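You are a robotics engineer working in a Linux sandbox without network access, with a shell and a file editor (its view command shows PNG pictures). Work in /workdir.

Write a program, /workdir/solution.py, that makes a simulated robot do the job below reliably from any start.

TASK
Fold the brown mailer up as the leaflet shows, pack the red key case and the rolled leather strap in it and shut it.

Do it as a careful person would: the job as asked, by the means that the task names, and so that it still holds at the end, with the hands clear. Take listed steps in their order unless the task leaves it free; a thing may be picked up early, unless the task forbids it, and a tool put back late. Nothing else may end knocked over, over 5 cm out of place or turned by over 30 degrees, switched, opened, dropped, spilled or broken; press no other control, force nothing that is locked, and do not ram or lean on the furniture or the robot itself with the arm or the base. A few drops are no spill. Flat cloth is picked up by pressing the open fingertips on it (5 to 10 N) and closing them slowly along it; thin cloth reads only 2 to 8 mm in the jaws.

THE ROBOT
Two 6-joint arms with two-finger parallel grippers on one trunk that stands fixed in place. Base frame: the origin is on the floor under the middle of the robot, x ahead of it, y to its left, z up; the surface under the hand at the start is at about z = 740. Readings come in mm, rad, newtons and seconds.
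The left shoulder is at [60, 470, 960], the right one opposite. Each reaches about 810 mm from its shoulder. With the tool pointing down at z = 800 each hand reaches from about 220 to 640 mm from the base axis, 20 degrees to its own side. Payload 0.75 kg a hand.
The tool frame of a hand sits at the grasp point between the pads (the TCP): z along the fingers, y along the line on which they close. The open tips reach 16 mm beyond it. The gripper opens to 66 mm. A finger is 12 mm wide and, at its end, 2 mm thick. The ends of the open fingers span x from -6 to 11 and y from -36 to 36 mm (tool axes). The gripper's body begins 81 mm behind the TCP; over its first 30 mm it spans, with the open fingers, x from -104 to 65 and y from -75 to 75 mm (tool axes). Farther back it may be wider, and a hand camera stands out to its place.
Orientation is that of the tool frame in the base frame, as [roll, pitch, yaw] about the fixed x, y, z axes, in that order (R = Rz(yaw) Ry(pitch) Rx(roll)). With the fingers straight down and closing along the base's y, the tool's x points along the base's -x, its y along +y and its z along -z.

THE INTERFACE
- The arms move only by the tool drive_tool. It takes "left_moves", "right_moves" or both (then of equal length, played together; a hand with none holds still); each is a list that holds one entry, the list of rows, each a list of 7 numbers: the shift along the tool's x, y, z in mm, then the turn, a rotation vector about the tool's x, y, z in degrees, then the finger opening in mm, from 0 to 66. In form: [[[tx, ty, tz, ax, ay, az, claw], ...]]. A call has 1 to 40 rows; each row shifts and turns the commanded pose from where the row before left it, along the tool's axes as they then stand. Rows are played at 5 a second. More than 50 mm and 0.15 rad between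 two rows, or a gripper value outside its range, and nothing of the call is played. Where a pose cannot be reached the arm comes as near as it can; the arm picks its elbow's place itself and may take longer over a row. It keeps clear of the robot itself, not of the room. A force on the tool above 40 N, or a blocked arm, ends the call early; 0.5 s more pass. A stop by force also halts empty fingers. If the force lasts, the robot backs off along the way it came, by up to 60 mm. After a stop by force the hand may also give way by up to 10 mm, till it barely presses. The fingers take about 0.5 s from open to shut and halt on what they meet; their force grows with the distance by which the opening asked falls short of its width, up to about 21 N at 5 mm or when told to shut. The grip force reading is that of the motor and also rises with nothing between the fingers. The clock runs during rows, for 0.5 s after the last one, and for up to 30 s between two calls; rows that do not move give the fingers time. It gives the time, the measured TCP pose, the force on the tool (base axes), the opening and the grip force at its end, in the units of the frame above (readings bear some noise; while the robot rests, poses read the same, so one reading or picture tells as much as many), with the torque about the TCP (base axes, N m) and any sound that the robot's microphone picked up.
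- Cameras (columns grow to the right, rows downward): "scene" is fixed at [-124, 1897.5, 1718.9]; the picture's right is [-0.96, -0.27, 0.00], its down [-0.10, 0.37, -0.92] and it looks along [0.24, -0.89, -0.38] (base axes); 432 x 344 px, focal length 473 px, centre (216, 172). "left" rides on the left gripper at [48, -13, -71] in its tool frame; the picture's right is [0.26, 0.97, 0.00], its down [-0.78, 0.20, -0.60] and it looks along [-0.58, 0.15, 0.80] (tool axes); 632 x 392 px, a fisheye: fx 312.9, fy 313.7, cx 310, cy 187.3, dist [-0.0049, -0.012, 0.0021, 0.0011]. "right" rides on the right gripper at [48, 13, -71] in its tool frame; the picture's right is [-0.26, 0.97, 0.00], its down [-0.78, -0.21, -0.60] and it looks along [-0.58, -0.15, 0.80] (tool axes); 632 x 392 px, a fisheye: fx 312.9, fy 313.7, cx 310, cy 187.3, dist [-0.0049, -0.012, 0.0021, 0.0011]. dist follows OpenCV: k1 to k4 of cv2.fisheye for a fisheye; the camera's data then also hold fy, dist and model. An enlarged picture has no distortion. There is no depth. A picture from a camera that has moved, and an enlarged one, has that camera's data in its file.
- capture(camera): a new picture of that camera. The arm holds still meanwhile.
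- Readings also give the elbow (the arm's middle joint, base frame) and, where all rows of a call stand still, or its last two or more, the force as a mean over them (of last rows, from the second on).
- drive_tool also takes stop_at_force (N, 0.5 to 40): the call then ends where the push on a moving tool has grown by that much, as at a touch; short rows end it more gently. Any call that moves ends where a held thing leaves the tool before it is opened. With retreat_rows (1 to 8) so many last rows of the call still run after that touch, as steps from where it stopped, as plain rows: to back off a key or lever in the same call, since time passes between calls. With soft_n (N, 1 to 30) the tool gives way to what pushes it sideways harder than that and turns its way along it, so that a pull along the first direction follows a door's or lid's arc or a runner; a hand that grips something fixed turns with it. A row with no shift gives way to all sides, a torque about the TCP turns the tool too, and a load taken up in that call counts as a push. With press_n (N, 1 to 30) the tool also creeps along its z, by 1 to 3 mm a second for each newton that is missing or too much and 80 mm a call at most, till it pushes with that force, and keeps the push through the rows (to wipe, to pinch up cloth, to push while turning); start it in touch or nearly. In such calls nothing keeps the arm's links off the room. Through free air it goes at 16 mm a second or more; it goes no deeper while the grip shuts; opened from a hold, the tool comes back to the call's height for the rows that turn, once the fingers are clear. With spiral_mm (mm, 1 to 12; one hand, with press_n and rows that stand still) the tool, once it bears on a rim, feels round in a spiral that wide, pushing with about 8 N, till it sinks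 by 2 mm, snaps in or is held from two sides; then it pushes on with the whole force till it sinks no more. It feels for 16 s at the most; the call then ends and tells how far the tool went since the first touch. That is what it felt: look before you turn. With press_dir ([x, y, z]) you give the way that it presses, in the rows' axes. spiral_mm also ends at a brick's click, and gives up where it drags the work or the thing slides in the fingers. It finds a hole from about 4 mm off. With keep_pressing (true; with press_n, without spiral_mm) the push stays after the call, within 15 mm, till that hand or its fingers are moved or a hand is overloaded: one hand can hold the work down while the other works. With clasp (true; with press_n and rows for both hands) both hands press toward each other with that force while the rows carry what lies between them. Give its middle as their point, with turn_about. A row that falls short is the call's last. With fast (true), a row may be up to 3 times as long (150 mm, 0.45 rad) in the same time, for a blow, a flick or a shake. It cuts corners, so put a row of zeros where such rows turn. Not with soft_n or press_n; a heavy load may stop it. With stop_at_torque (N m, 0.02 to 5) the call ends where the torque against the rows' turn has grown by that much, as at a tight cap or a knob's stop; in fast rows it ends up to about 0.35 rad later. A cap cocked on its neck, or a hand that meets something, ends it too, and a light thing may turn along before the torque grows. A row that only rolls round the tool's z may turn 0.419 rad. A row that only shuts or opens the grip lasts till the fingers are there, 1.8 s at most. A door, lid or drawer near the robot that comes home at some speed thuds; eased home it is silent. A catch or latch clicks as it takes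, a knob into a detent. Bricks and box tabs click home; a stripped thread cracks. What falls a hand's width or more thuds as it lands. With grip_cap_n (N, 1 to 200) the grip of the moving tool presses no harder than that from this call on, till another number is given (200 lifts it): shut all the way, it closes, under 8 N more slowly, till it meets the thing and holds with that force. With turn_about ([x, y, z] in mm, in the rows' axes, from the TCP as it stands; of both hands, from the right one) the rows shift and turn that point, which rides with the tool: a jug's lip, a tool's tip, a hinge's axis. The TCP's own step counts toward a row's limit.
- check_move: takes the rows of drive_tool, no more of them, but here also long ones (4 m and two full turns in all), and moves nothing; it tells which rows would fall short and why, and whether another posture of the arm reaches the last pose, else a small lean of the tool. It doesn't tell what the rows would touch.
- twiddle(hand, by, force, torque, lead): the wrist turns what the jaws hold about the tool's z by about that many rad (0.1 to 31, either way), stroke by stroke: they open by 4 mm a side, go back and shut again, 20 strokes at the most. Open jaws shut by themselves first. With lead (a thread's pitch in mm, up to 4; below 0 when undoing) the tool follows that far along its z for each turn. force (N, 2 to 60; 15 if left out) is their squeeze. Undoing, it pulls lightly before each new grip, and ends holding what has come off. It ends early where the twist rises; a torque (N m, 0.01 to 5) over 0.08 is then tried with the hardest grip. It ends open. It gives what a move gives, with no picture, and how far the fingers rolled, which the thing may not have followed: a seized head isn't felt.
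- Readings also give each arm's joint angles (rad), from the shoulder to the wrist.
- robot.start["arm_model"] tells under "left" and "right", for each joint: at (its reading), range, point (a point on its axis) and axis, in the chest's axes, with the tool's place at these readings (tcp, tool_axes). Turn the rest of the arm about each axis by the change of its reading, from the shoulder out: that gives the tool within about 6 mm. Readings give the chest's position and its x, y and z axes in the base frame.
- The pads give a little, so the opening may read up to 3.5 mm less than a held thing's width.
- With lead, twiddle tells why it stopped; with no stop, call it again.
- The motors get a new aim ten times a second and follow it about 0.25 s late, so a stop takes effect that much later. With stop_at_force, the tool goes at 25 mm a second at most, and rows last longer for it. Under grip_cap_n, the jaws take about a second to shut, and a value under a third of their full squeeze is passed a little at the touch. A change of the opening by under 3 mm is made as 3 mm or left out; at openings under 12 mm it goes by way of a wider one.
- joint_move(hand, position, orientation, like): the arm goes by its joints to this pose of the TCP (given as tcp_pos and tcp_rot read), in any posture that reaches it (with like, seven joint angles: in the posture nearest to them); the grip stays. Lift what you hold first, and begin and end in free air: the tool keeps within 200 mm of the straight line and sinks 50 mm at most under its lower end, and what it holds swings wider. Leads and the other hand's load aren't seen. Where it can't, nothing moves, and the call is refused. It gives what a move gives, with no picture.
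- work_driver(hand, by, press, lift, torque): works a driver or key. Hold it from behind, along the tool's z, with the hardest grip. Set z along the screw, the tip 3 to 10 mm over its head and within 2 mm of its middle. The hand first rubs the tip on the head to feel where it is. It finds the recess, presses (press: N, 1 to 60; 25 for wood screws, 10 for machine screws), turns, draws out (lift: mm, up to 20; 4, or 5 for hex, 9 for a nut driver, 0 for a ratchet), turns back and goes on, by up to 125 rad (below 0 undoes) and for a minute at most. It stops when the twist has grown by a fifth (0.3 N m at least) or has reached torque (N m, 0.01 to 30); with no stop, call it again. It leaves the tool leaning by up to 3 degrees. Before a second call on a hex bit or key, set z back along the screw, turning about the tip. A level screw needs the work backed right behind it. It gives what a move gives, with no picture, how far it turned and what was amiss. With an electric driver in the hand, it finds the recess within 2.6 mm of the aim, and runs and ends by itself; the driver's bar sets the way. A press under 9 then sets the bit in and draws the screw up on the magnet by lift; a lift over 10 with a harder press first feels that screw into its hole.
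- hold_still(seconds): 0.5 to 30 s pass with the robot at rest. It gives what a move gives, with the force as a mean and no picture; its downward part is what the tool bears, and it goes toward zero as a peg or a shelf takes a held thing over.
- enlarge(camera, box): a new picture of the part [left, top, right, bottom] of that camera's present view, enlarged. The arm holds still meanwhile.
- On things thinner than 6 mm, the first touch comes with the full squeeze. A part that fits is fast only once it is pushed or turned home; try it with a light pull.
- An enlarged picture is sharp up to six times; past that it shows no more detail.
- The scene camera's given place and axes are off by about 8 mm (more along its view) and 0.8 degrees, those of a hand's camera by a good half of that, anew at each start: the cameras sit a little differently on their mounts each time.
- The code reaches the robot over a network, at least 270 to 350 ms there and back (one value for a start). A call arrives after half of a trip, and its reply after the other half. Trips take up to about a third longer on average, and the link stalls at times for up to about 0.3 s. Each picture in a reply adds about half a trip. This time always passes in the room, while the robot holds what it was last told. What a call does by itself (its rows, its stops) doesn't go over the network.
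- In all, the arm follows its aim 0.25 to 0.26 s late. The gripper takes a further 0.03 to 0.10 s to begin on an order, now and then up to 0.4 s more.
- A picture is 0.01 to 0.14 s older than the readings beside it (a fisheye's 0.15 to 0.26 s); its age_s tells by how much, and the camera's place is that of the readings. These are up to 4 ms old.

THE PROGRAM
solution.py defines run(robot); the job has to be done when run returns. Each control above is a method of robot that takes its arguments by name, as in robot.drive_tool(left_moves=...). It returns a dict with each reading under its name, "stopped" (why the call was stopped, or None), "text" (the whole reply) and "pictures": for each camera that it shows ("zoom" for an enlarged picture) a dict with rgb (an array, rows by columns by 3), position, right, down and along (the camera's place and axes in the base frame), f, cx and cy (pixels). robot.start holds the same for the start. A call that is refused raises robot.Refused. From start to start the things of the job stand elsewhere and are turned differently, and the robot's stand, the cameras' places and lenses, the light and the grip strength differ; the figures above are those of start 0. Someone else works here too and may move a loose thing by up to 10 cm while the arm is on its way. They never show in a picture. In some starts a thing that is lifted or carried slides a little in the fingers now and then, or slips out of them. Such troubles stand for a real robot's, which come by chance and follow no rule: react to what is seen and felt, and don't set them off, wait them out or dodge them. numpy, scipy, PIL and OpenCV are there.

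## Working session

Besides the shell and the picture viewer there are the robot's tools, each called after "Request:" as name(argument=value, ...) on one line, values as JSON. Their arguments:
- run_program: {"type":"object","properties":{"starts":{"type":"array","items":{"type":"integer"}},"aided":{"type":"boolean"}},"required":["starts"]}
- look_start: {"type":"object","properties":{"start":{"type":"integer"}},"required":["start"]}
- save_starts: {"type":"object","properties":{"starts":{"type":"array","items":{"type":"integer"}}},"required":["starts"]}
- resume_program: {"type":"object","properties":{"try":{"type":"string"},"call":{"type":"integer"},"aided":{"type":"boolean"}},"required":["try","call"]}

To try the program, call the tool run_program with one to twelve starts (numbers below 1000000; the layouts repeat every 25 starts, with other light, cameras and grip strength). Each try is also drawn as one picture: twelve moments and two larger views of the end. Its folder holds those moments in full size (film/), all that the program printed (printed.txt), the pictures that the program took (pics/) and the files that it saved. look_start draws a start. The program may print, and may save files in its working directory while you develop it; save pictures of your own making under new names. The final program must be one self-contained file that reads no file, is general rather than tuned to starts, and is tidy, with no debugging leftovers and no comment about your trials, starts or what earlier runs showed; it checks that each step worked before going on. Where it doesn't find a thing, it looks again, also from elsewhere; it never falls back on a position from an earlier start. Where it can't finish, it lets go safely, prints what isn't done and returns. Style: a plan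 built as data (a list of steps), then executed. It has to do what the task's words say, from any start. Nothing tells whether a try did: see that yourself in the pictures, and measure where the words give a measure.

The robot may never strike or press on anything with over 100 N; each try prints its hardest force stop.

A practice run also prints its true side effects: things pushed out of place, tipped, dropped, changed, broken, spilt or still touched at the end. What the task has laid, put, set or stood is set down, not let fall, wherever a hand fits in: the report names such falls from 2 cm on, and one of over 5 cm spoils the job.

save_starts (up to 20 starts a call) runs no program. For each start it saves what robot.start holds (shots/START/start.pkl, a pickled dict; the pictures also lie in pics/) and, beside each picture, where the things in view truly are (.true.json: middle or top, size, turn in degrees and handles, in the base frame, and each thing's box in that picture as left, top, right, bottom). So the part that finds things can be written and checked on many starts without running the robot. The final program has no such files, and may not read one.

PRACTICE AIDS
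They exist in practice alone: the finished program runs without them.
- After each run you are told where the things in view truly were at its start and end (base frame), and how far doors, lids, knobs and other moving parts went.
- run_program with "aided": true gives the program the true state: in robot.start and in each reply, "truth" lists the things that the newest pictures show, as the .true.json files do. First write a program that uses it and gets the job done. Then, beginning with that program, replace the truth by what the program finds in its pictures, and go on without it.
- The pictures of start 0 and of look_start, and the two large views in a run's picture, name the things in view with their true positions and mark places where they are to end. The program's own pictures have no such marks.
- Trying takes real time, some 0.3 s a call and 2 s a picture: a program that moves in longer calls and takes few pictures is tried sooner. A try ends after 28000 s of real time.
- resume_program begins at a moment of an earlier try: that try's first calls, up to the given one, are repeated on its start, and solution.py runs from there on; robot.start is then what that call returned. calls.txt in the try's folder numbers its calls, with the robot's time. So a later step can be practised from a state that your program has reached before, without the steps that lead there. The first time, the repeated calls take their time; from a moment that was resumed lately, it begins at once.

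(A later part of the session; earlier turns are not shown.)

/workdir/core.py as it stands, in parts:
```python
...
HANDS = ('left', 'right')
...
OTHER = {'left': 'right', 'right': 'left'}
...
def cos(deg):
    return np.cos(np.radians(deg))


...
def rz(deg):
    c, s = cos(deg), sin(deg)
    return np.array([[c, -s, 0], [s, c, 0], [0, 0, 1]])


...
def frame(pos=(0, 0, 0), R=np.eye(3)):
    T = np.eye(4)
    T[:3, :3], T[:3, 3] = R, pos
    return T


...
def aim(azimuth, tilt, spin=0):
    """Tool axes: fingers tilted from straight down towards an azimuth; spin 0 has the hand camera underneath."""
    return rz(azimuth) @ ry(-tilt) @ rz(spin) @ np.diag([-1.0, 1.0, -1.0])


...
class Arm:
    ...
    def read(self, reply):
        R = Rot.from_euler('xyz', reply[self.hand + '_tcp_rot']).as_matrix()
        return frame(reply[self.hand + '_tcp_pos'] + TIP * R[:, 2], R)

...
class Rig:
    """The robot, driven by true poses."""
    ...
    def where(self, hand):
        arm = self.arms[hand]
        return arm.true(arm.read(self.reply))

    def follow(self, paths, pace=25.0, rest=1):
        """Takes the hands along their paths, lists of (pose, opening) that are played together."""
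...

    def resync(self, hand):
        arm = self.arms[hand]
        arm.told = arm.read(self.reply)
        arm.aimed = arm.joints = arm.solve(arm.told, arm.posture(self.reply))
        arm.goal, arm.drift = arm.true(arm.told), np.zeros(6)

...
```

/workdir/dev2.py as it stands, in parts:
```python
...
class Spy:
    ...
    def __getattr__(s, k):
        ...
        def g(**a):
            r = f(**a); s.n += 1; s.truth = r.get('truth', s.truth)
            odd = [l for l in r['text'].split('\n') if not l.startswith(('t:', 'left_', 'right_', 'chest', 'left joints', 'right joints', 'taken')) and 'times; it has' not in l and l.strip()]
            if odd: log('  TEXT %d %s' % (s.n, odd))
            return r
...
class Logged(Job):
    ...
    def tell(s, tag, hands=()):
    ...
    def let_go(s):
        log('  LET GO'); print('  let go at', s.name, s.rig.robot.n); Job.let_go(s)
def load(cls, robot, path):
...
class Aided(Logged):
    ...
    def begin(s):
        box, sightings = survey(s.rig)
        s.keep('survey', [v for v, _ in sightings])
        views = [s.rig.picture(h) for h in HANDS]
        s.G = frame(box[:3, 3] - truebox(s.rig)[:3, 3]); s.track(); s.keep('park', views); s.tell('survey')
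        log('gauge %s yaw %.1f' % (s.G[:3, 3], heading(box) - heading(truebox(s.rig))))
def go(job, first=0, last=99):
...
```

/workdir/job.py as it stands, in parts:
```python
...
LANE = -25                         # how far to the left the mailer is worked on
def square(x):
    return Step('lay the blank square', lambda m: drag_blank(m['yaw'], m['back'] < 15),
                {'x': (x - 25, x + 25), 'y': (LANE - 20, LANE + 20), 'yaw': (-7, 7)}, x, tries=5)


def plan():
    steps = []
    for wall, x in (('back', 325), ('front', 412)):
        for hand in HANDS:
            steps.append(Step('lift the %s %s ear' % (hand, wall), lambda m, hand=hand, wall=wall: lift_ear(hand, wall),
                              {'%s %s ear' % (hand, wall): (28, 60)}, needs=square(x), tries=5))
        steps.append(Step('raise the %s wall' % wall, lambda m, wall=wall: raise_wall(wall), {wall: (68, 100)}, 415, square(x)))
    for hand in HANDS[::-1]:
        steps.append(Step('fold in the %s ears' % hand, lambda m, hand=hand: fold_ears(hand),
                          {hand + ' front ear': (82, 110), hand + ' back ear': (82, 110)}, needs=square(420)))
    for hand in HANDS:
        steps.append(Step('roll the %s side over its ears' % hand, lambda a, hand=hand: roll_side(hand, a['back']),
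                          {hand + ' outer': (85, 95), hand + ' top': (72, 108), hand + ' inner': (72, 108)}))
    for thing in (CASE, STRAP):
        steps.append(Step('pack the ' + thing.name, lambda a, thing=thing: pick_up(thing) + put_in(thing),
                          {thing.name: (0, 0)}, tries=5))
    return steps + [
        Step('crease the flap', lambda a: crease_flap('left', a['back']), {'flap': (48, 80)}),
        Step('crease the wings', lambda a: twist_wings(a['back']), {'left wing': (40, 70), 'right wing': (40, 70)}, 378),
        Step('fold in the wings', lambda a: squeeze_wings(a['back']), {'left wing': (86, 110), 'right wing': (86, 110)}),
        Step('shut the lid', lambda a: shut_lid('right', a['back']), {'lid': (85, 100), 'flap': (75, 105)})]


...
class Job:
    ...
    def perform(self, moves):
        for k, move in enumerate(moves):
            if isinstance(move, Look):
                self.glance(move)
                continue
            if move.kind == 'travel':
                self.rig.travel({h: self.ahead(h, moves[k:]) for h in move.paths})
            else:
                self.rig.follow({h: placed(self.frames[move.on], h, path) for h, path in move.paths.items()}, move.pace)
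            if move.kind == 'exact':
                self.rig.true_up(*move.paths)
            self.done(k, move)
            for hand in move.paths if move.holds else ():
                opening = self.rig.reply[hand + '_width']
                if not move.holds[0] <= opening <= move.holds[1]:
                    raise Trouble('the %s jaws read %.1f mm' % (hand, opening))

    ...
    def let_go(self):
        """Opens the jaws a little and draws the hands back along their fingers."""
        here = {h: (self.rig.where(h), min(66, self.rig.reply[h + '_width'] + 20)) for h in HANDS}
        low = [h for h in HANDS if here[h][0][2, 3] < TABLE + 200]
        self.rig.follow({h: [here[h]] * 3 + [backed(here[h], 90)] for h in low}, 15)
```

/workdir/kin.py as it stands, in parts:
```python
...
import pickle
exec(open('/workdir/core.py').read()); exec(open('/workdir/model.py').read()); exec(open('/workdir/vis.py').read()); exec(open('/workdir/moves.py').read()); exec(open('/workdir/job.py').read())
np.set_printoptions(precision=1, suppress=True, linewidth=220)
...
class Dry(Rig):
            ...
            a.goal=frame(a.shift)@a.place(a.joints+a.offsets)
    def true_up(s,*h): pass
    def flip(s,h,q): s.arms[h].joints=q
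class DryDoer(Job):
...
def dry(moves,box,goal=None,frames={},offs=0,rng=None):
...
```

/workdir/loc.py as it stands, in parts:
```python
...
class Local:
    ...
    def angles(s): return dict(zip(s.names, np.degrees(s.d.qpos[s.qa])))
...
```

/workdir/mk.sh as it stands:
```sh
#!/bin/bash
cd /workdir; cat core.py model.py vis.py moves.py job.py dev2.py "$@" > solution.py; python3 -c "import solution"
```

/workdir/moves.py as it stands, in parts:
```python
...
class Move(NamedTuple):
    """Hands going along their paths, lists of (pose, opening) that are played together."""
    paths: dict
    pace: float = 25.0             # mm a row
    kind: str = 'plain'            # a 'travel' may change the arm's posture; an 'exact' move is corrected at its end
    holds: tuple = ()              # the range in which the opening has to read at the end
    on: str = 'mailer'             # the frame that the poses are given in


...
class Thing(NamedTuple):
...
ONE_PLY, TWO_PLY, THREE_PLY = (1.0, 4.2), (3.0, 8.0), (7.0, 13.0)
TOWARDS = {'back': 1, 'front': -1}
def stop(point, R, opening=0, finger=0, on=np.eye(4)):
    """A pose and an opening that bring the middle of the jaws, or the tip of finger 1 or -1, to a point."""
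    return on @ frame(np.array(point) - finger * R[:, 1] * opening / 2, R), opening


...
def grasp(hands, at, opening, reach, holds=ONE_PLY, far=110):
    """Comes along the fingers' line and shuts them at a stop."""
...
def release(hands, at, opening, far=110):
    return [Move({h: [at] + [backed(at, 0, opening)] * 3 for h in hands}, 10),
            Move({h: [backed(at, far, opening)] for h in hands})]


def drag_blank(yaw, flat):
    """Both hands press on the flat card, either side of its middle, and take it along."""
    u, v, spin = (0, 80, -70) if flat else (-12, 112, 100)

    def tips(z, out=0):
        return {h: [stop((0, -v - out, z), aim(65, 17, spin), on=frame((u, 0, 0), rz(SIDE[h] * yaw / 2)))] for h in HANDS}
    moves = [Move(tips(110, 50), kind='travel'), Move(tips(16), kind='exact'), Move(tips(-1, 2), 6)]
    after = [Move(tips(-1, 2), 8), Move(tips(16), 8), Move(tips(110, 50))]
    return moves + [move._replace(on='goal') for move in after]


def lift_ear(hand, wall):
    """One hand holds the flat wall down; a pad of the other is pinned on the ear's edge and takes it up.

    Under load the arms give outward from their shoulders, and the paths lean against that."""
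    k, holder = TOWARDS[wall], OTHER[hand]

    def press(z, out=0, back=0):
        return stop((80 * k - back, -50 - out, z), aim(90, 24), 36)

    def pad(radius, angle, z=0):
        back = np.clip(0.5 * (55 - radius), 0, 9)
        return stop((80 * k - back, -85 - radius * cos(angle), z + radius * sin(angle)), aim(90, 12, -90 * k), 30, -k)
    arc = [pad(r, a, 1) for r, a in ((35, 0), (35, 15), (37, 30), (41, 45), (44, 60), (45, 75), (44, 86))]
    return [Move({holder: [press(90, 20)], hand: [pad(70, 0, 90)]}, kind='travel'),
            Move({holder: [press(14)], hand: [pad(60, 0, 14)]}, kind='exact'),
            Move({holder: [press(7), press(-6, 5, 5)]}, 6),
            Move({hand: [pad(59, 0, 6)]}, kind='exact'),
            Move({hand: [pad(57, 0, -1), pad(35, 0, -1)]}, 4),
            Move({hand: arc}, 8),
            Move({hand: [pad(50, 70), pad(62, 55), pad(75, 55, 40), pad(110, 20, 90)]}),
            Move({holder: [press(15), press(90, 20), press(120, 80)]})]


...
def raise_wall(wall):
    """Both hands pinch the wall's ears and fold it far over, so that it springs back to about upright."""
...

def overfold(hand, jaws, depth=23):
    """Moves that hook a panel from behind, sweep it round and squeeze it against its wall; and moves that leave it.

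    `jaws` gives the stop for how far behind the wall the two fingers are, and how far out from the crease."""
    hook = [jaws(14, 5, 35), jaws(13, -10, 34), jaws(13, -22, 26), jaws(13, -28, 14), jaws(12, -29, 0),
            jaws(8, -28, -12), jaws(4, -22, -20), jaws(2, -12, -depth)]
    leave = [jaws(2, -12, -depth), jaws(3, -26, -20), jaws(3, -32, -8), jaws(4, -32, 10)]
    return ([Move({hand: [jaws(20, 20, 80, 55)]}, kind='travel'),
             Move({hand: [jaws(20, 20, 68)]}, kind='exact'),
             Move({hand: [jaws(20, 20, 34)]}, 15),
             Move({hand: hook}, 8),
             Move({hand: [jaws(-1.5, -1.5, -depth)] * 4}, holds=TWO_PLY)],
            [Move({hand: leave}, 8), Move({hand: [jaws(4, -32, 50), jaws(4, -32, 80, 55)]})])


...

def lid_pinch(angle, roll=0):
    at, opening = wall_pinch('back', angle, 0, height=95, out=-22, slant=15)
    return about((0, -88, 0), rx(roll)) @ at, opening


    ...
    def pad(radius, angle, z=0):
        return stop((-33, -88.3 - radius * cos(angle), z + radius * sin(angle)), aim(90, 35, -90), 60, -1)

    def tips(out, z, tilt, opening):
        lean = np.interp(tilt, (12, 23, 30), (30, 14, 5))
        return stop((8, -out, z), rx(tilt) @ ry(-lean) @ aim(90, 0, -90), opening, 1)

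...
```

Request:
run_program(starts=[0,1,17], aided=true)

```text
start 0: the program ran to its end; ended at 289 s after 130 calls; force stops 1, the hardest at 40 N; side effects: none; picture: runs/054_start0/film.png
truly, at the start (base frame, mm): brown mailer middle [321.0, -48.0, 741.0], turned -89.0 degrees; red key case middle [351.0, -379.0, 748.0], turned 94.0 degrees; brown mailer inside top [325.0, -48.0, 743.0], turned -89.0 degrees; rolled leather strap middle [370.0, 283.0, 751.0], turned -90.0 degrees; brown mailer right inner wall middle [324.0, -237.0, 741.0], turned to 0.0 degrees (shut 90.0, open 0.0); brown mailer right wall top middle [323.0, -203.0, 741.0], turned to 0.0 degrees (shut 90.0, open 0.0); brown mailer right back ear middle [407.0, -155.0, 741.0], turned to 0.0 degrees (shut 90.0, open 0.0); brown mailer left front ear middle [234.0, 59.0, 741.0], turned to -0.0 degrees (shut 90.0, open 0.0); brown mailer left wall top middle [318.0, 107.0, 741.0], turned to 0.0 degrees (shut 90.0, open 0.0); brown mailer left outer wall middle [318.0, 72.0, 741.0], turned to -0.0 degrees (shut 90.0, open 0.0); brown mailer left inner wall middle [317.0, 141.0, 741.0], turned to 0.0 degrees (shut 90.0, open 0.0); brown mailer right outer wall middle [323.0, -168.0, 741.0], turned to -0.0 degrees (shut 90.0, open 0.0); brown mailer right lid wing middle [492.0, -145.0, 741.0], turned to 0.0 degrees (shut 90.0, open 0.0); brown mailer left back ear middle [403.0, 62.0, 741.0], turned to 0.0 degrees (shut 90.0, open 0.0); brown mailer front wall middle [235.0, -50.0, 741.0], turned to 0.0 degrees (shut 90.0, open 0.0); brown mailer right front ear middle [238.0, -158.0, 741.0], turned to -0.0 degrees (shut 90.0, open 0.0)
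truly, at the end (base frame, mm): brown mailer middle [403.0, -31.0, 741.0], turned -90.0 degrees; red key case middle [351.0, -379.0, 748.0], turned 94.0 degrees; brown mailer inside top [407.0, -31.0, 743.0], turned -90.0 degrees; rolled leather strap middle [370.0, 283.0, 751.0], turned -90.0 degrees; brown mailer left front ear middle [319.0, 71.0, 758.0], turned to 44.6 degrees (shut 90.0, open 0.0); brown mailer right front ear middle [319.0, -133.0, 758.0], turned to 43.9 degrees (shut 90.0, open 0.0); brown mailer left outer wall middle [403.0, 89.0, 742.0], turned to 0.0 degrees (shut 90.0, open 0.0); brown mailer right outer wall middle [404.0, -151.0, 742.0], turned to 0.0 degrees (shut 90.0, open 0.0); brown mailer left wall top middle [403.0, 124.0, 742.0], turned to 0.0 degrees (shut 90.0, open 0.0); brown mailer right wall top middle [404.0, -186.0, 742.0], turned to -0.0 degrees (shut 90.0, open 0.0); brown mailer front wall middle [318.0, -31.0, 742.0], turned to 0.0 degrees (shut 90.0, open 0.0); brown mailer right inner wall middle [404.0, -220.0, 742.0], turned to -0.0 degrees (shut 90.0, open 0.0); brown mailer left inner wall middle [403.0, 158.0, 742.0], turned to 0.0 degrees (shut 90.0, open 0.0); brown mailer left back ear middle [464.0, 78.0, 771.0], turned to 0.2 degrees (shut 90.0, open 0.0); brown mailer right back ear middle [464.0, -140.0, 771.0], turned to 0.4 degrees (shut 90.0, open 0.0); brown mailer right lid wing middle [484.0, -131.0, 854.0], turned to 0.0 degrees (shut 90.0, open 0.0)
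truly, parts that move: brown mailer right inner wall turns from 90 (shut) to 0 (open) degrees: 0 at the start, 0 to 0 on the way, -0 at the end; brown mailer right wall top turns from 90 (shut) to 0 (open) degrees: 0 at the start, 0 to 0 on the way, -0 at the end; brown mailer right back ear turns from 90 (shut) to 0 (open) degrees: 0 at the start, -36.2 to 83.8 on the way, 0.4 at the end; brown mailer left front ear turns from 90 (shut) to 0 (open) degrees: -0 at the start, -0 to 90.9 on the way, 44.6 at the end; brown mailer left wall top turns from 90 (shut) to 0 (open) degrees: 0 at the start, 0 to 0 on the way, 0 at the end; brown mailer left outer wall turns from 90 (shut) to 0 (open) degrees: -0 at the start, -0 to 0.3 on the way, 0 at the end; brown mailer left inner wall turns from 90 (shut) to 0 (open) degrees: 0 at the start, 0 to 0 on the way, 0 at the end; brown mailer right outer wall turns from 90 (shut) to 0 (open) degrees: -0 at the start, -0 to 0.1 on the way, 0 at the end
lift the right front ear: the arm was stopped: stopped in row 9 (right hand): the force on the tool passed its limit at 40 N (the readings are from after the stop); the commanded pose is now the measured one
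  let go at s4 108
  after s4 {'right front ear': 0}
raise the front wall: the arm was stopped: out of reach
  let go at s5 129
GAVE UP at 5 the arm was stopped: out of reach

start 1: the program ran to its end; ended at 419 s after 199 calls; force stops 0; side effects: none; picture: runs/054_start1/film.png
truly, at the start (base frame, mm): brown mailer middle [312.0, -113.0, 741.0], turned -57.0 degrees; red key case middle [307.0, -436.0, 748.0], turned -81.0 degrees; brown mailer inside top [315.0, -111.0, 743.0], turned -57.0 degrees; rolled leather strap middle [320.0, 283.0, 751.0], turned -90.0 degrees; brown mailer left back ear middle [323.0, 24.0, 741.0], turned to 0.0 degrees (shut 90.0, open 0.0); brown mailer left lid wing middle [400.0, 63.0, 741.0], turned to 0.0 degrees (shut 90.0, open 0.0); brown mailer back wall middle [384.0, -67.0, 741.0], turned to -0.0 degrees (shut 90.0, open 0.0); brown mailer right inner wall middle [415.0, -272.0, 741.0], turned to 0.0 degrees (shut 90.0, open 0.0); brown mailer left outer wall middle [247.0, -12.0, 741.0], turned to -0.0 degrees (shut 90.0, open 0.0); brown mailer lid middle [454.0, -21.0, 741.0], turned to -0.0 degrees (shut 90.0, open 0.0); brown mailer left wall top middle [228.0, 17.0, 741.0], turned to 0.0 degrees (shut 90.0, open 0.0); brown mailer right wall top middle [396.0, -243.0, 741.0], turned to 0.0 degrees (shut 90.0, open 0.0); brown mailer left inner wall middle [209.0, 46.0, 741.0], turned to 0.0 degrees (shut 90.0, open 0.0); brown mailer right outer wall middle [377.0, -214.0, 741.0], turned to -0.0 degrees (shut 90.0, open 0.0); brown mailer tuck flap middle [522.0, 22.0, 741.0], turned to -0.0 degrees (shut 90.0, open 0.0); brown mailer right front ear middle [300.0, -250.0, 741.0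], turned to -0.0 degrees (shut 90.0, open 0.0)
truly, at the end (base frame, mm): brown mailer middle [409.0, -20.0, 742.0], turned -90.0 degrees; red key case middle [307.0, -436.0, 748.0], turned -81.0 degrees; brown mailer inside top [413.0, -20.0, 743.0], turned -90.0 degrees; rolled leather strap middle [320.0, 283.0, 751.0], turned -90.0 degrees; brown mailer right front ear middle [325.0, -122.0, 758.0], turned to 43.3 degrees (shut 90.0, open 0.0); brown mailer left front ear middle [326.0, 83.0, 757.0], turned to 41.9 degrees (shut 90.0, open 0.0); brown mailer right lid wing middle [490.0, -121.0, 854.0], turned to 0.1 degrees (shut 90.0, open 0.0); brown mailer left lid wing middle [490.0, 80.0, 854.0], turned to 0.2 degrees (shut 90.0, open 0.0); brown mailer right inner wall middle [409.0, -209.0, 742.0], turned to -0.0 degrees (shut 90.0, open 0.0); brown mailer left inner wall middle [410.0, 169.0, 742.0], turned to 0.0 degrees (shut 90.0, open 0.0); brown mailer right wall top middle [409.0, -175.0, 742.0], turned to 0.0 degrees (shut 90.0, open 0.0); brown mailer left wall top middle [410.0, 135.0, 742.0], turned to -0.0 degrees (shut 90.0, open 0.0); brown mailer right outer wall middle [409.0, -140.0, 742.0], turned to -0.0 degrees (shut 90.0, open 0.0); brown mailer left outer wall middle [410.0, 100.0, 742.0], turned to 0.2 degrees (shut 90.0, open 0.0); brown mailer right back ear middle [470.0, -129.0, 771.0], turned to -0.2 degrees (shut 90.0, open 0.0); brown mailer left back ear middle [471.0, 88.0, 771.0], turned to 0.1 degrees (shut 90.0, open 0.0)
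truly, parts that move: brown mailer left back ear turns from 90 (shut) to 0 (open) degrees: 0 at the start, -36.4 to 85.3 on the way, 0.1 at the end; brown mailer left lid wing turns from 90 (shut) to 0 (open) degrees: 0 at the start, 0 to 0.2 on the way, 0.2 at the end; brown mailer back wall turns from 90 (shut) to 0 (open) degrees: -0 at the start, -0 to 149.7 on the way, 76.8 at the end; brown mailer right inner wall turns from 90 (shut) to 0 (open) degrees: 0 at the start, 0 to 0 on the way, -0 at the end; brown mailer left outer wall turns from 90 (shut) to 0 (open) degrees: -0 at the start, -0 to 0.8 on the way, 0.2 at the end; brown mailer lid turns from 90 (shut) to 0 (open) degrees: -0 at the start, -0.1 to -0 on the way, -0.1 at the end; brown mailer left wall top turns from 90 (shut) to 0 (open) degrees: 0 at the start, -0.1 to 0 on the way, -0 at the end; brown mailer right wall top turns from 90 (shut) to 0 (open) degrees: 0 at the start, 0 to 0 on the way, 0 at the end
  after q0 {'yaw': 13}
  after q0 {'yaw': 11}
  after q0 {'yaw': 9}
raise the front wall: the arm was stopped: out of reach
  let go at s5 159
  after s5 {'front': 0}
raise the front wall: the arm was stopped: out of reach
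  let go at s5 175
  after s5 {'front': 0}
raise the front wall: the arm was stopped: out of reach
  let go at s5 191
  after s5 {'front': 0}
GAVE UP at 5 cannot raise the front wall

start 17: the program ran to its end; ended at 539 s after 246 calls; force stops 0; side effects: none; picture: runs/054_start17/film.png
truly, at the start (base frame, mm): brown mailer middle [402.0, -122.0, 741.0], turned -109.0 degrees; red key case middle [422.0, -403.0, 748.0], turned -108.0 degrees; brown mailer inside top [406.0, -124.0, 743.0], turned -109.0 degrees; rolled leather strap middle [420.0, 283.0, 751.0], turned -90.0 degrees; brown mailer right back ear middle [446.0, -252.0, 741.0], turned to 0.0 degrees (shut 90.0, open 0.0); brown mailer right wall top middle [352.0, -269.0, 741.0], turned to 0.0 degrees (shut 90.0, open 0.0); brown mailer right inner wall middle [341.0, -301.0, 741.0], turned to 0.0 degrees (shut 90.0, open 0.0); brown mailer right outer wall middle [363.0, -236.0, 741.0], turned to -0.0 degrees (shut 90.0, open 0.0); brown mailer right lid wing middle [530.0, -272.0, 741.0], turned to 0.0 degrees (shut 90.0, open 0.0); brown mailer right front ear middle [287.0, -198.0, 741.0], turned to -0.0 degrees (shut 90.0, open 0.0); brown mailer back wall middle [483.0, -150.0, 741.0], turned to -0.0 degrees (shut 90.0, open 0.0); brown mailer left front ear middle [358.0, 8.0, 741.0], turned to -0.0 degrees (shut 90.0, open 0.0); brown mailer lid middle [563.0, -177.0, 741.0], turned to -0.0 degrees (shut 90.0, open 0.0); brown mailer front wall middle [322.0, -94.0, 741.0], turned to 0.0 degrees (shut 90.0, open 0.0); brown mailer left outer wall middle [441.0, -9.0, 741.0], turned to -0.0 degrees (shut 90.0, open 0.0); brown mailer left wall top middle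 [453.0, 24.0, 741.0], turned to 0.0 degrees (shut 90.0, open 0.0)
truly, at the end (base frame, mm): brown mailer middle [448.0, -7.0, 742.0], turned -79.0 degrees; red key case middle [422.0, -403.0, 748.0], turned -108.0 degrees; brown mailer inside top [452.0, -7.0, 743.0], turned -79.0 degrees; rolled leather strap middle [420.0, 283.0, 751.0], turned -90.0 degrees; brown mailer left front ear middle [370.0, 88.0, 771.0], turned to -0.1 degrees (shut 90.0, open 0.0); brown mailer right front ear middle [411.0, -125.0, 771.0], turned to 0.3 degrees (shut 90.0, open 0.0); brown mailer left inner wall middle [413.0, 178.0, 742.0], turned to 0.0 degrees (shut 90.0, open 0.0); brown mailer left wall top middle [419.0, 145.0, 742.0], turned to 0.1 degrees (shut 90.0, open 0.0); brown mailer left outer wall middle [426.0, 110.0, 742.0], turned to 0.1 degrees (shut 90.0, open 0.0); brown mailer left lid wing middle [544.0, 113.0, 839.0], turned to 0.1 degrees (shut 90.0, open 0.0); brown mailer left back ear middle [497.0, 112.0, 767.0], turned to -0.2 degrees (shut 90.0, open 0.0); brown mailer right inner wall middle [483.0, -193.0, 742.0], turned to 0.0 degrees (shut 90.0, open 0.0); brown mailer right wall top middle [477.0, -160.0, 742.0], turned to 0.1 degrees (shut 90.0, open 0.0); brown mailer right outer wall middle [470.0, -125.0, 742.0], turned to -0.0 degrees (shut 90.0, open 0.0); brown mailer front wall middle [390.0, -18.0, 772.0], turned to 80.8 degrees (shut 90.0, open 0.0); brown mailer right back ear middle [515.0, -87.0, 779.0], turned to 75.5 degrees (shut 90.0, open 0.0)
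truly, parts that move: brown mailer right back ear turns from 90 (shut) to 0 (open) degrees: 0 at the start, -36.8 to 139.6 on the way, 75.5 at the end; brown mailer right wall top turns from 90 (shut) to 0 (open) degrees: 0 at the start, 0 to 0.1 on the way, 0.1 at the end; brown mailer right inner wall turns from 90 (shut) to 0 (open) degrees: 0 at the start, 0 to 0 on the way, 0 at the end; brown mailer right outer wall turns from 90 (shut) to 0 (open) degrees: -0 at the start, -0 to 0.4 on the way, -0 at the end; brown mailer right lid wing turns from 90 (shut) to 0 (open) degrees: 0 at the start, 0 to 0.1 on the way, 0 at the end; brown mailer right front ear turns from 90 (shut) to 0 (open) degrees: -0 at the start, -36.7 to 92.7 on the way, 0.3 at the end; brown mailer back wall turns from 90 (shut) to 0 (open) degrees: -0 at the start, -0 to 149.7 on the way, 57.6 at the end; brown mailer left front ear turns from 90 (shut) to 0 (open) degrees: -0 at the start, -36.9 to 91.8 on the way, -0.1 at the end
raise the back wall: the right jaws read 0.0 mm
  let go at s2 89
  after s2 {'back': 0}
fold in the right ears: the right jaws read 0.0 mm
  let go at s6 189
  after s6 {'right front ear': 0}
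fold in the right ears: the right jaws read 0.0 mm
  let go at s6 216
  after s6 {'right front ear': 0, 'right back ear': 70}
fold in the right ears: the right jaws read 0.0 mm
  let go at s6 242
  after s6 {'right front ear': 0, 'right back ear': 76}
GAVE UP at 6 cannot fold in the right ears
```

```bash
cd /workdir && grep -E "^box|^left|^right|gauge" runs/054_start*/log.txt | cut -c10-; echo; grep -E "s[0134] [245]" runs/054_start0/log.txt | cut -c1-130; grep -A14 "== 5" runs/054_start0/log.txt | cut -c1-420; echo; grep -E "q0 [1-3]" runs/054_start1/log.txt | cut -c1-130
```

```text
start0/log.txt:box [331.3 -44.9 740. ] 1.5 misfit 0.62
start0/log.txt:left [ 0.3 -0.1 -0.   1.2 -1.9  0.9] [-1.1 -0.2  0.9] [-1.1  5.5 -1.4 -0.5 -0.3 -0.2]
start0/log.txt:right [-0.4 -0.3 -0.3  3.4 -4.   1.4] [1.1 0.2 1. ] [-2.  -1.4  3.2 -0.  -0.1 -0. ]
start0/log.txt:gauge [10.3  3.1  0. ] yaw 0.5
start1/log.txt:box [ 313.8 -117.1  740. ] 32.5 misfit 0.54
start1/log.txt:left [ 0.2 -0.1  0.1 -1.9 -2.4 -6.2] [-0.9 -1.1  2.8] [ -0.6  -4.3 -10.3   0.1   0.3   0.1]
start1/log.txt:right [-0.3 -0.   0.4 -2.1  0.6  0.5] [ 0.9  1.1 -0.4] [-0.4 -2.5 -1.8  0.2 -0.1 -0. ]
start1/log.txt:gauge [ 1.8 -4.1  0. ] yaw -0.5
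start17/log.txt:box [ 403.3 -120.5  740. ] -18.9 misfit 0.51
start17/log.txt:left [-0.5 -0.2 -0.1  1.7  0.  -0.1] [ 0.3 -0.2 -0.9] [-1.   1.4 -5.4  0.   0.1  0.1]
start17/log.txt:right [ 0.5  0.  -0.2 -0.6 -0.3 -1. ] [-0.3  0.2 -0.1] [-1.4 -2.5 -4.7 -0.1  0.1  0.1]
start17/log.txt:gauge [1.3 1.5 0. ] yaw 0.1

[43 92s] s0 2p box(321 -48 1)y1t0  |r e(6 5 15) F(2 1 17) w36.1
[46 97s] s0 4p  |l e(11 15 3) F(-12 20 14) w32.4
[47 100s] s0 5p box(323 -47 1)y0t0 LbackE=83 |l e(11 4 8) F(-4 9 6) w30.2
[58 123s] s1 2p  |l e(6 -6 15) F(4 -3 16) w36.0
[61 128s] s1 4p  |r e(11 -13 3) F(-7 -12 8) w31.2
[62 132s] s1 5p box(322 -48 1)y0t0 RbackE=84 |r e(6 -1 7) F(-6 -6 10) w30.0
[94 203s] s3 2p box(405 -29 1)y0t0  |r e(6 5 14) F(0 -4 21) w36.1
[96 207s] s3 4p  |l e(12 14 3) F(-9 20 18) w32.5
[97 211s] s3 5p box(405 -30 1)y-1t0 LfrontE=91 |l e(9 -2 8) F(-3 6 9) w29.6
[105 231s] s4 2p box(405 -32 1)y0t0  |l e(8 -6 14) F(1 3 21) w36.0
[118 260s] s4 2p box(404 -32 1)y0t0  |l e(5 -7 14) F(2 2 19) w35.8
[120 264s] s4 4p  |r e(10 -14 3) F(-7 -18 15) w32.2
[121 267s] s4 5p RfrontE=89 |r e(6 1 7) F(-4 -6 9) w29.5
== 5 raise the front wall (call 126)
  TEXT 127 ['stops so far: 1, the hardest at 40 N']
[127 284s] s5 0t  |l e(-2 0 -2) F(0 0 3) w22.1 |r e(0 -2 0) F(1 0 3) w21.8
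  TEXT 128 ['stops so far: 1, the hardest at 40 N']
[128 286s] s5 1e  |l e(-1 -1 0) F(-3 4 4) w22.1 |r e(-1 -1 1) F(-4 -2 4) w21.8
  TEXT 129 ["right hand out of reach, approached as far as the arm can: row 3 (row 3: the arm would meet the robot's body; short by 12.0 mm and 0.0 rad)", 'stops so far: 1, the hardest at 40 N']
  LET GO
  TEXT 130 ["left hand out of reach, approached as far as the arm can: row 1 (row 1: the arm would meet the robot's body; short by 14.0 mm and 0.035 rad)", 'stops so far: 1, the hardest at 40 N']
GAVE UP the arm was stopped: out of reach

[40 84s] q0 1e  |l e(0 0 0) F(2 9 3) w0.0 |r e(0 0 0) F(-6 0 4) w0.0
[41 86s] q0 2p box(313 -114 0)y33t0  |l e(-1 -2 6) F(1 8 14) w0.0 |r e(2 -1 4) F(-3 -2 13) w0.0
[42 90s] q0 3p box(321 -35 0)y14t0  |l e(-6 -5 7) F(-1 -7 -2) w0.0 |r e(10 -14 5) F(-6 -8 12) w0.0
[51 111s] q0 1e  |l e(-1 0 0) F(1 -4 0) w0.0 |r e(1 -1 0) F(8 5 -6) w0.0
[52 112s] q0 2p box(318 -31 0)y13t0  |l e(0 -2 7) F(-4 10 18) w0.0 |r e(2 -2 4) F(-6 -5 18) w0.0
[53 115s] q0 3p box(320 -30 0)y11t0  |l e(-4 -9 7) F(-4 6 9) w0.0 |r e(7 -4 5) F(6 3 0) w0.0
[61 131s] q0 1e  |l e(1 0 0) F(-3 7 4) w0.0 |r e(1 1 0) F(-2 -2 -1) w0.0
[62 133s] q0 2p box(319 -30 0)y11t0  |l e(2 -2 7) F(-2 7 18) w0.0 |r e(1 0 4) F(-3 -3 16) w0.0
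[63 135s] q0 3p box(326 -30 0)y9t0  |l e(-10 -11 7) F(-7 6 9) w0.0 |r e(4 -1 5) F(2 2 0) w0.0
[73 153s] q0 1e  |l e(0 1 1) F(3 -9 -7) w0.0 |r e(0 -1 -1) F(1 1 -1) w0.0
[74 154s] q0 2p box(327 -29 0)y9t0  |l e(1 0 7) F(-3 4 15) w0.0 |r e(1 -1 4) F(-2 -1 13) w0.0
[75 156s] q0 3p box(326 -26 0)y7t0  |l e(-6 -5 7) F(-5 5 9) w0.0 |r e(6 -5 5) F(6 4 -1) w0.0
```

```bash
cd /workdir && grep -A9 "== 2" runs/054_start17/log.txt | cut -c1-160;  grep -A19 "== 6" runs/054_start17/log.txt | cut -c1-160; grep -A12 "== 5" runs/054_start17/log.txt | cut -c1-160
```

```text
== 2 raise the back wall (call 78)
[83 169s] s2 0t  |l e(-7 4 -11) F(-10 4 3) w21.8 |r e(-6 -2 -7) F(-9 -3 3) w21.8
[87 174s] s2 1e  |l e(0 1 -1) F(2 -2 -6) w21.8 |r e(1 0 0) F(2 0 -6) w21.8
[88 176s] s2 2p  |l e(0 2 -1) F(-8 5 3) w21.8 |r e(1 0 0) F(-8 -4 3) w21.8
[89 178s] s2 3p box(330 -19 1)y-11t0 back=5 LbackE=45 |l e(-1 0 -1) F(10 -5 -8) w1.9 |r e(2 0 -1) F(7 4 -8) w0.0
  LET GO
[91 184s] s2 0t back=0 LbackE=40 |l e(0 1 -1) F(7 -5 -2) w65.8 |r e(1 1 3) F(6 7 0) w65.7
[93 184s] look 
  BAD {'back': 0}
== 2 lay the blank square (call 93)
[98 198s] q2 0t  |l e(1 1 1) F(-6 5 1) w0.0 |r e(0 0 1) F(-3 -6 2) w0.0
[101 202s] q2 1e  |l e(0 -1 0) F(-5 5 3) w0.0 |r e(0 1 1) F(-2 -5 4) w0.0
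[102 204s] q2 2p box(330 -20 0)y-11t0  |l e(-1 -3 5) F(-4 3 15) w0.0 |r e(0 3 5) F(-3 -6 13) w0.0
[103 206s] q2 3p box(330 -23 0)y-7t0  |l e(8 2 6) F(8 -5 -2) w0.0 |r e(-5 7 5) F(-5 -4 10) w0.0
[104 208s] q2 4p box(328 -24 1)y-6t0  |l e(-1 -1 -1) F(1 0 -7) w0.0 |r e(2 1 1) F(1 0 -6) w0.0
[105 210s] q2 5p  |l e(0 0 -1) F(6 -6 -4) w0.0 |r e(1 1 0) F(4 8 -4) w0.0
[106 213s] q2 0t  |l e(-1 0 0) F(6 -5 -1) w66.0 |r e(2 0 3) F(3 9 0) w66.0
[108 213s] look 
[113 226s] s2 0t  |l e(-3 -1 -2) F(-9 4 2) w22.2 |r e(2 -1 1) F(-8 -4 2) w21.6
== 6 fold in the right ears (call 174)
[175 375s] s6 0t  |l e(0 -1 1) F(-6 5 0) w39.9
[179 380s] s6 1e  |l e(1 -2 2) F(0 -1 -4) w39.9
[180 382s] s6 2p  |l e(1 0 2) F(-4 6 4) w39.9
[181 384s] s6 3p box(415 -26 1)y0t0 front=89 |l e(2 -2 2) F(-2 2 4) w1.9
[182 385s] s6 4p box(418 -28 0)y1t0  |l e(2 -3 5) F(-6 6 7) w1.9
[183 389s] s6 5t  |r e(0 2 1) F(-7 -1 4) w0.0
[186 393s] s6 6e box(419 -28 0)y0t0  |r e(0 0 0) F(8 2 -8) w0.0
[187 395s] s6 7p box(420 -27 0)y1t0 RbackE=12 |r e(1 0 2) F(-8 -4 4) w0.0
[188 399s] s6 8p box(425 -22 0)y4t0 back=92 RbackE=103 |r e(12 -14 1) F(-8 -9 6) w14.2
[189 400s] s6 9p box(426 -21 0)y5t0 back=66 RbackE=111 |r e(3 -4 1) F(-8 -5 6) w0.0
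  LET GO
[191 412s] s6 0t box(427 9 0)y7t0 front=81 |l e(1 -1 3) F(6 -7 -2) w66.0 |r e(-1 0 2) F(7 5 -2) w65.4
[193 412s] look 
  unseen right back ear
  BAD {'right front ear': 0}
== 6 lay the blank square (call 193)
[194 417s] q6 0t RbackE=58 |l e(1 0 3) F(-6 6 2) w0.0 |r e(-2 -1 2) F(-8 -5 1) w0.0
[197 422s] q6 1e  |l e(1 0 1) F(-3 4 3) w0.0 |r e(1 0 0) F(-7 -4 2) w0.0
[198 423s] q6 2p box(428 9 0)y7t0  |l e(0 -1 5) F(-1 2 11) w0.0 |r e(4 1 4) F(0 0 8) w0.0
[199 426s] q6 3p box(424 -23 0)y0t0  |l e(6 0 5) F(-4 9 8) w0.0 |r e(4 1 5) F(9 6 -1) w0.0
[200 427s] q6 4p box(424 -23 1)y0t0  |l e(1 0 0) F(2 -1 -6) w0.0 |r e(2 0 -1) F(2 2 -8) w0.0
[201 429s] q6 5p  |l e(0 1 1) F(6 -7 -4) w0.0 |r e(3 -1 1) F(9 5 -4) w0.0
[202 434s] q6 0t  |l e(0 -1 1) F(5 -6 0) w66.0 |r e(2 1 1) F(9 4 -2) w66.0
[204 434s] look 
[205 443s] s6 0t  |l e(1 -1 1) F(-6 6 1) w40.0
[207 446s] s6 1e  |l e(0 -1 0) F(-6 6 4) w40.0
[208 448s] s6 2p  |l e(0 1 0) F(-5 6 4) w40.0
[209 450s] s6 3p front=89 |l e(1 0 0) F(-3 4 3) w1.9
[210 451s] s6 4p box(427 -25 0)y0t0  |l e(1 -1 3) F(-7 7 6) w1.9
[211 454s] s6 5t  |r e(1 -1 0) F(-8 -1 4) w0.0
[213 457s] s6 6e box(428 -25 0)y0t0  |r e(0 -1 0) F(7 1 -4) w0.0
[214 458s] s6 7p  |r e(0 1 0) F(-8 -3 5) w0.0
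[215 462s] s6 8p box(431 -23 0)y2t0 back=59 RbackE=131 |r e(-1 -1 -1) F(-9 -5 5) w13.8
[216 464s] s6 9p RbackE=129 |r e(0 0 -1) F(-10 -4 5) w0.0
  LET GO
--
== 6 lay the blank square (call 220)
[221 481s] q6 0t  |l e(2 -1 1) F(-5 6 1) w0.0 |r e(0 1 1) F(-9 -6 0) w0.0
[223 484s] q6 1e  |l e(1 1 0) F(-5 5 4) w0.0 |r e(1 0 -1) F(-9 -6 2) w0.0
[224 486s] q6 2p box(443 1 0)y7t0  |l e(1 0 5) F(-2 3 12) w0.0 |r e(3 2 4) F(-1 0 10) w0.0
[225 488s] q6 3p box(429 -23 0)y1t0 back=62 |l e(9 2 5) F(-5 9 6) w0.0 |r e(8 1 4) F(9 5 -2) w0.0
[226 490s] q6 4p box(427 -24 1)y1t0  |l e(1 0 0) F(0 -1 -6) w0.0 |r e(2 1 -2) F(-1 0 -7) w0.0
[227 492s] q6 5p  |l e(1 0 0) F(7 -8 -5) w0.0 |r e(3 1 -2) F(7 5 -4) w0.0
[228 496s] q6 0t  |l e(1 -1 1) F(6 -6 -1) w65.5 |r e(3 0 1) F(8 3 -3) w65.8
[230 496s] look 
[231 506s] s6 0t  |l e(1 0 2) F(-5 6 2) w39.6
[234 509s] s6 1e  |l e(1 0 0) F(7 -7 -6) w39.6
[235 511s] s6 2p  |l e(1 1 1) F(-5 6 4) w39.6
[236 513s] s6 3p box(429 -24 1)y1t0 front=89 |l e(3 0 2) F(-5 6 3) w1.9
[237 515s] s6 4p box(431 -25 0)y1t0  |l e(2 -1 4) F(-6 7 6) w1.9
[238 518s] s6 5t  |r e(1 -2 -1) F(-10 -1 4) w0.0
[239 519s] s6 6e  |r e(1 0 0) F(-7 -1 4) w0.0
[240 521s] s6 7p box(432 -25 0)y1t0  |r e(0 1 -1) F(-8 -3 5) w0.0
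[241 525s] s6 8p box(434 -24 0)y3t0 back=57 RbackE=140 |r e(3 0 -3) F(-10 -4 6) w13.7
[242 527s] s6 9p RbackE=133 |r e(2 0 -3) F(-9 -4 6) w0.0
  LET GO
== 5 raise the front wall (call 157)
[160 336s] s5 0t  |l e(0 1 -2) F(2 0 2) w22.1 |r e(1 0 0) F(-4 -2 2) w22.1
[162 339s] s5 1e  |l e(0 -1 -1) F(0 -1 -4) w22.1 |r e(0 0 -1) F(-4 -3 0) w22.1
[163 341s] s5 2p  |l e(1 -1 2) F(-2 5 4) w22.1 |r e(0 1 -1) F(-3 -4 5) w22.1
[164 343s] s5 3p box(416 -27 2)y-1t1 back=75 front=6 |l e(2 0 1) F(4 -1 -5) w2.5 |r e(0 1 0) F(-1 -1 -6) w2.2
[165 347s] s5 4p box(416 -26 1)y0t1 back=74 front=88 LfrontE=0 RfrontE=1 |l e(-1 -1 0) F(1 -2 2) w1.9 |r e(-2 3 1) F(1 1 5) w1.9
[166 348s] s5 5p box(415 -26 1)y0t0  |l e(-1 -1 0) F(2 -3 2) w1.9 |r e(-1 3 0) F(5 4 -2) w1.9
[167 352s] s5 6p box(417 -27 2)y0t1 front=138 LfrontE=-31 RfrontE=-31 |l e(1 -2 1) F(-5 3 5) w1.9 |r e(1 1 1) F(-5 -3 4) w1.9
[168 354s] s5 7p box(418 -27 2)y0t2 back=72 front=150 LfrontE=-37 RfrontE=-37 |l e(2 -2 4) F(-8 4 6) w1.9 |r e(2 1 2) F(-7 -4 6) w1.9
[169 358s] s5 8p box(414 -27 1)y0t0 front=90 LfrontE=0 RfrontE=0 |l e(0 -1 0) F(-4 1 2) w1.9 |r e(-2 3 0) F(-5 -1 4) w1.9
[170 360s] s5 9p box(414 -27 0)y0t0 front=81 |l e(2 1 0) F(-1 1 3) w29.8 |r e(0 1 0) F(-5 -2 4) w29.8
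[171 362s] s5 10p  |l e(0 1 -2) F(6 -2 -9) w29.8 |r e(1 1 0) F(6 2 -7) w29.8
[172 366s] s5 0t  |l e(0 -1 0) F(6 -5 -3) w65.8 |r e(0 3 2) F(8 5 -1) w65.8
```

```bash
cd /workdir && grep -B27 "== 2 raise" runs/054_start17/log.txt | head -28 | cut -c1-130 | grep -E "box|E=|=="
```

```text
[42 88s] q0 3p box(343 -35 0)y-3t0  |l e(6 -1 5) F(8 -5 -1) w0.0 |r e(12 1 5) F(1 -8 9) w0.0
[43 90s] q0 4p box(341 -34 1)y-3t0  |l e(3 1 -1) F(0 1 -7) w0.0 |r e(1 0 -2) F(1 1 -6) w0.0
[56 116s] s0 5p box(343 -33 1)y-4t0 LbackE=83 |l e(7 4 7) F(-8 9 6) w30.1
[57 119s] s0 6p LbackE=40 |l e(1 4 -2) F(11 -7 -1) w30.0
[58 122s] s0 7p box(342 -34 1)y-4t0  |r e(0 1 -2) F(9 6 -4) w35.5
== 1 lift the right back ear (call 61)
[73 149s] s1 5p RbackE=85 |r e(6 -2 6) F(-7 -8 9) w29.5
[74 151s] s1 6p RbackE=42 |r e(0 -1 1) F(9 6 -4) w29.5
[75 154s] s1 7p box(341 -33 1)y-4t0  |l e(3 0 -3) F(10 -7 -4) w36.0
== 2 raise the back wall (call 78)
```

```bash
cd /workdir && python3 - <<'E'
s=open('core.py').read()
s=s.replace('''    def resync(self, hand):''','''    def push_on(self, *hands):
        """Takes hands that bear on the work on sideways, until they read their goal."""
        goals = {h: self.arms[h].goal for h in hands}
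        for _ in range(3):
            misses = {h: (goals[h] - self.where(h))[:3, 3] * (1, 1, 0) for h in hands}
            if max(map(np.linalg.norm, misses.values())) > 2.5:
                self.follow({h: [(frame(misses[h]) @ self.arms[h].goal, self.arms[h].width)] for h in hands}, 6)

    def resync(self, hand):''')
open('core.py','w').write(s)
s=open('moves.py').read()
s=s.replace("""a 'travel' may change the arm's posture; an 'exact' move is corrected at its end""","""a 'travel' may change the posture; 'exact' (in air) and 'firm' moves are corrected""")
s=s.replace("""Move(tips(-1, 2), 6)]
    after = [Move(tips(-1, 2), 8), Move(tips(16), 8)""","""Move(tips(0), 6)]
    after = [Move(tips(0), 8, 'firm'), Move(tips(16), 8)""")
s=s.replace("[pad(57, 0, -1), pad(35, 0, -1)]","[pad(57, 0, -1), pad(46, 0, 0), pad(36, 0, 2)]")
a=s.index('def overfold'); b=s.index('def lid_pinch')
s=s[:a]+'''def fold_ear(hand, wall, leans):
    """The fingers hook an ear from behind, sweep it round and squeeze it against its wall."""
    k, lean = TOWARDS[wall], 3 + 44 * cos(leans)

    def jaws(behind, before, out, slack=1.0, up=0):
        behind += slack * lean
        return stop((k * (54 + (behind + before) / 2), -85 - out, 44 + up), aim(90, 70), behind - before)
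    start = 18 + lean
    hook = [jaws(13, 3, 35), jaws(12, -10, 34), jaws(12, -22, 26), jaws(12, -28, 14), jaws(11, -29, 0),
            jaws(8, -28, -12, 0.7), jaws(4, -22, -20, 0.3), jaws(2, -12, -23, 0)]
    leave = [jaws(2, -12, -23, 0), jaws(3, -26, -20, 0.3), jaws(3, -32, -8, 0.7), jaws(4, -32, 10)]
    return [Move({hand: [jaws(18, start, 80, up=55)]}, kind='travel'),
            Move({hand: [jaws(18, start, 68)]}, kind='exact'),
            Move({hand: [jaws(18, start, 34)]}, 15),
            Move({hand: hook}, 8),
            Move({hand: [jaws(-1, -1, -23, 0)] * 4}, holds=TWO_PLY),
            Move({hand: leave}, 8),
            Move({hand: [jaws(4, -32, 50), jaws(4, -32, 80, up=55)]})]


def fold_ears(hand, walls, angles):
    """One hand clamps the front wall; the other folds in the ears of these walls on its side."""
    holder = OTHER[hand]

    def clamp(u=-54, z=34):
        return stop((u, -35, z), aim(90, 30, 180))
    after = [Move({holder: [clamp(), clamp(z=31)]}, 10, 'firm')]
    for wall in walls:
        after += fold_ear(hand, wall, angles['back'] if wall == 'back' else 90)
    after += release([holder], clamp(-56), 34, 130)
    return grasp([holder], clamp(-57), 40, 50, far=100) + [move._replace(on='goal') for move in after]


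'''+s[b:]
open('moves.py','w').write(s)
s=open('job.py').read()
s=s.replace("""                self.rig.true_up(*move.paths)
""","""                self.rig.true_up(*move.paths)
            if move.kind == 'firm':
                self.rig.push_on(*move.paths)
""")
s=s.replace("_width'] + 20))","_width'] + 32))")
s=s.replace("(x - 25, x + 25), 'y': (LANE - 20, LANE + 20)","(x - 12, x + 22), 'y': (LANE - 20, LANE + 20)")
s=s.replace("for wall, x in (('back', 325), ('front', 412)):","for wall, x in (('back', 322), ('front', 432)):")
s=s.replace("{wall: (68, 100)}, 415, square(x))","{wall: (68, 100)}, 432, square(x))")
s=s.replace("""lambda m, hand=hand: fold_ears(hand),
                          {hand + ' front ear': (82, 110), hand + ' back ear': (82, 110)}, needs=square(420)))""","""
                          lambda m, hand=hand: fold_ears(hand, [w for w in TOWARDS if m['%s %s ear' % (hand, w)] < 82], m),
                          {hand + ' front ear': (82, 110), hand + ' back ear': (82, 110)}, 425, square(425)))""")
open('job.py','w').write(s)
s=open('kin.py').read()
s=s.replace("    def true_up(s,*h): pass","    def true_up(s,*h): pass\n    def push_on(s,*h): pass")
open('kin.py','w').write(s)
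s=open('dev2.py').read()
s=s.replace("Job.let_go(s)","Job.let_go(s); s.tell('let go')").replace("'times; it has' not in l and","'times; it has' not in l and 'stops so far' not in l and")
open('dev2.py','w').write(s)
E
cat > k3.py <<'E'
exec(open('kin.py').read())
F=lambda x,y=-25,a=0: frame((x,y,740),rz(a))
print(dry(raise_wall('back'),F(340),F(432))[0],dry(raise_wall('front'),F(445),F(432))[0])
for h in HANDS: print(dry(fold_ears(h,['back','front'],{'back':75}),F(432),F(425))[0], dry(lift_ear(h,'front'),F(450))[0])
E
python3 k3.py; cat > r1.py <<'E'
def run(robot):
    job = Aided(Rig(Spy(robot))); job.begin(); go(job)
E
./mk.sh r1.py
```

```text
margin 14@6l pitch 36@7l step 9@4l margin 23@4l pitch 22@3l step 12@4l
margin 9@13l pitch 30@4r step 3@1r margin 28@5l pitch 28@2r step 4@7r
margin 6@13r[  17   51   78  102   67 -167] pitch 32@4l step 3@13r margin 22@4r pitch 31@2l step 3@7l
```

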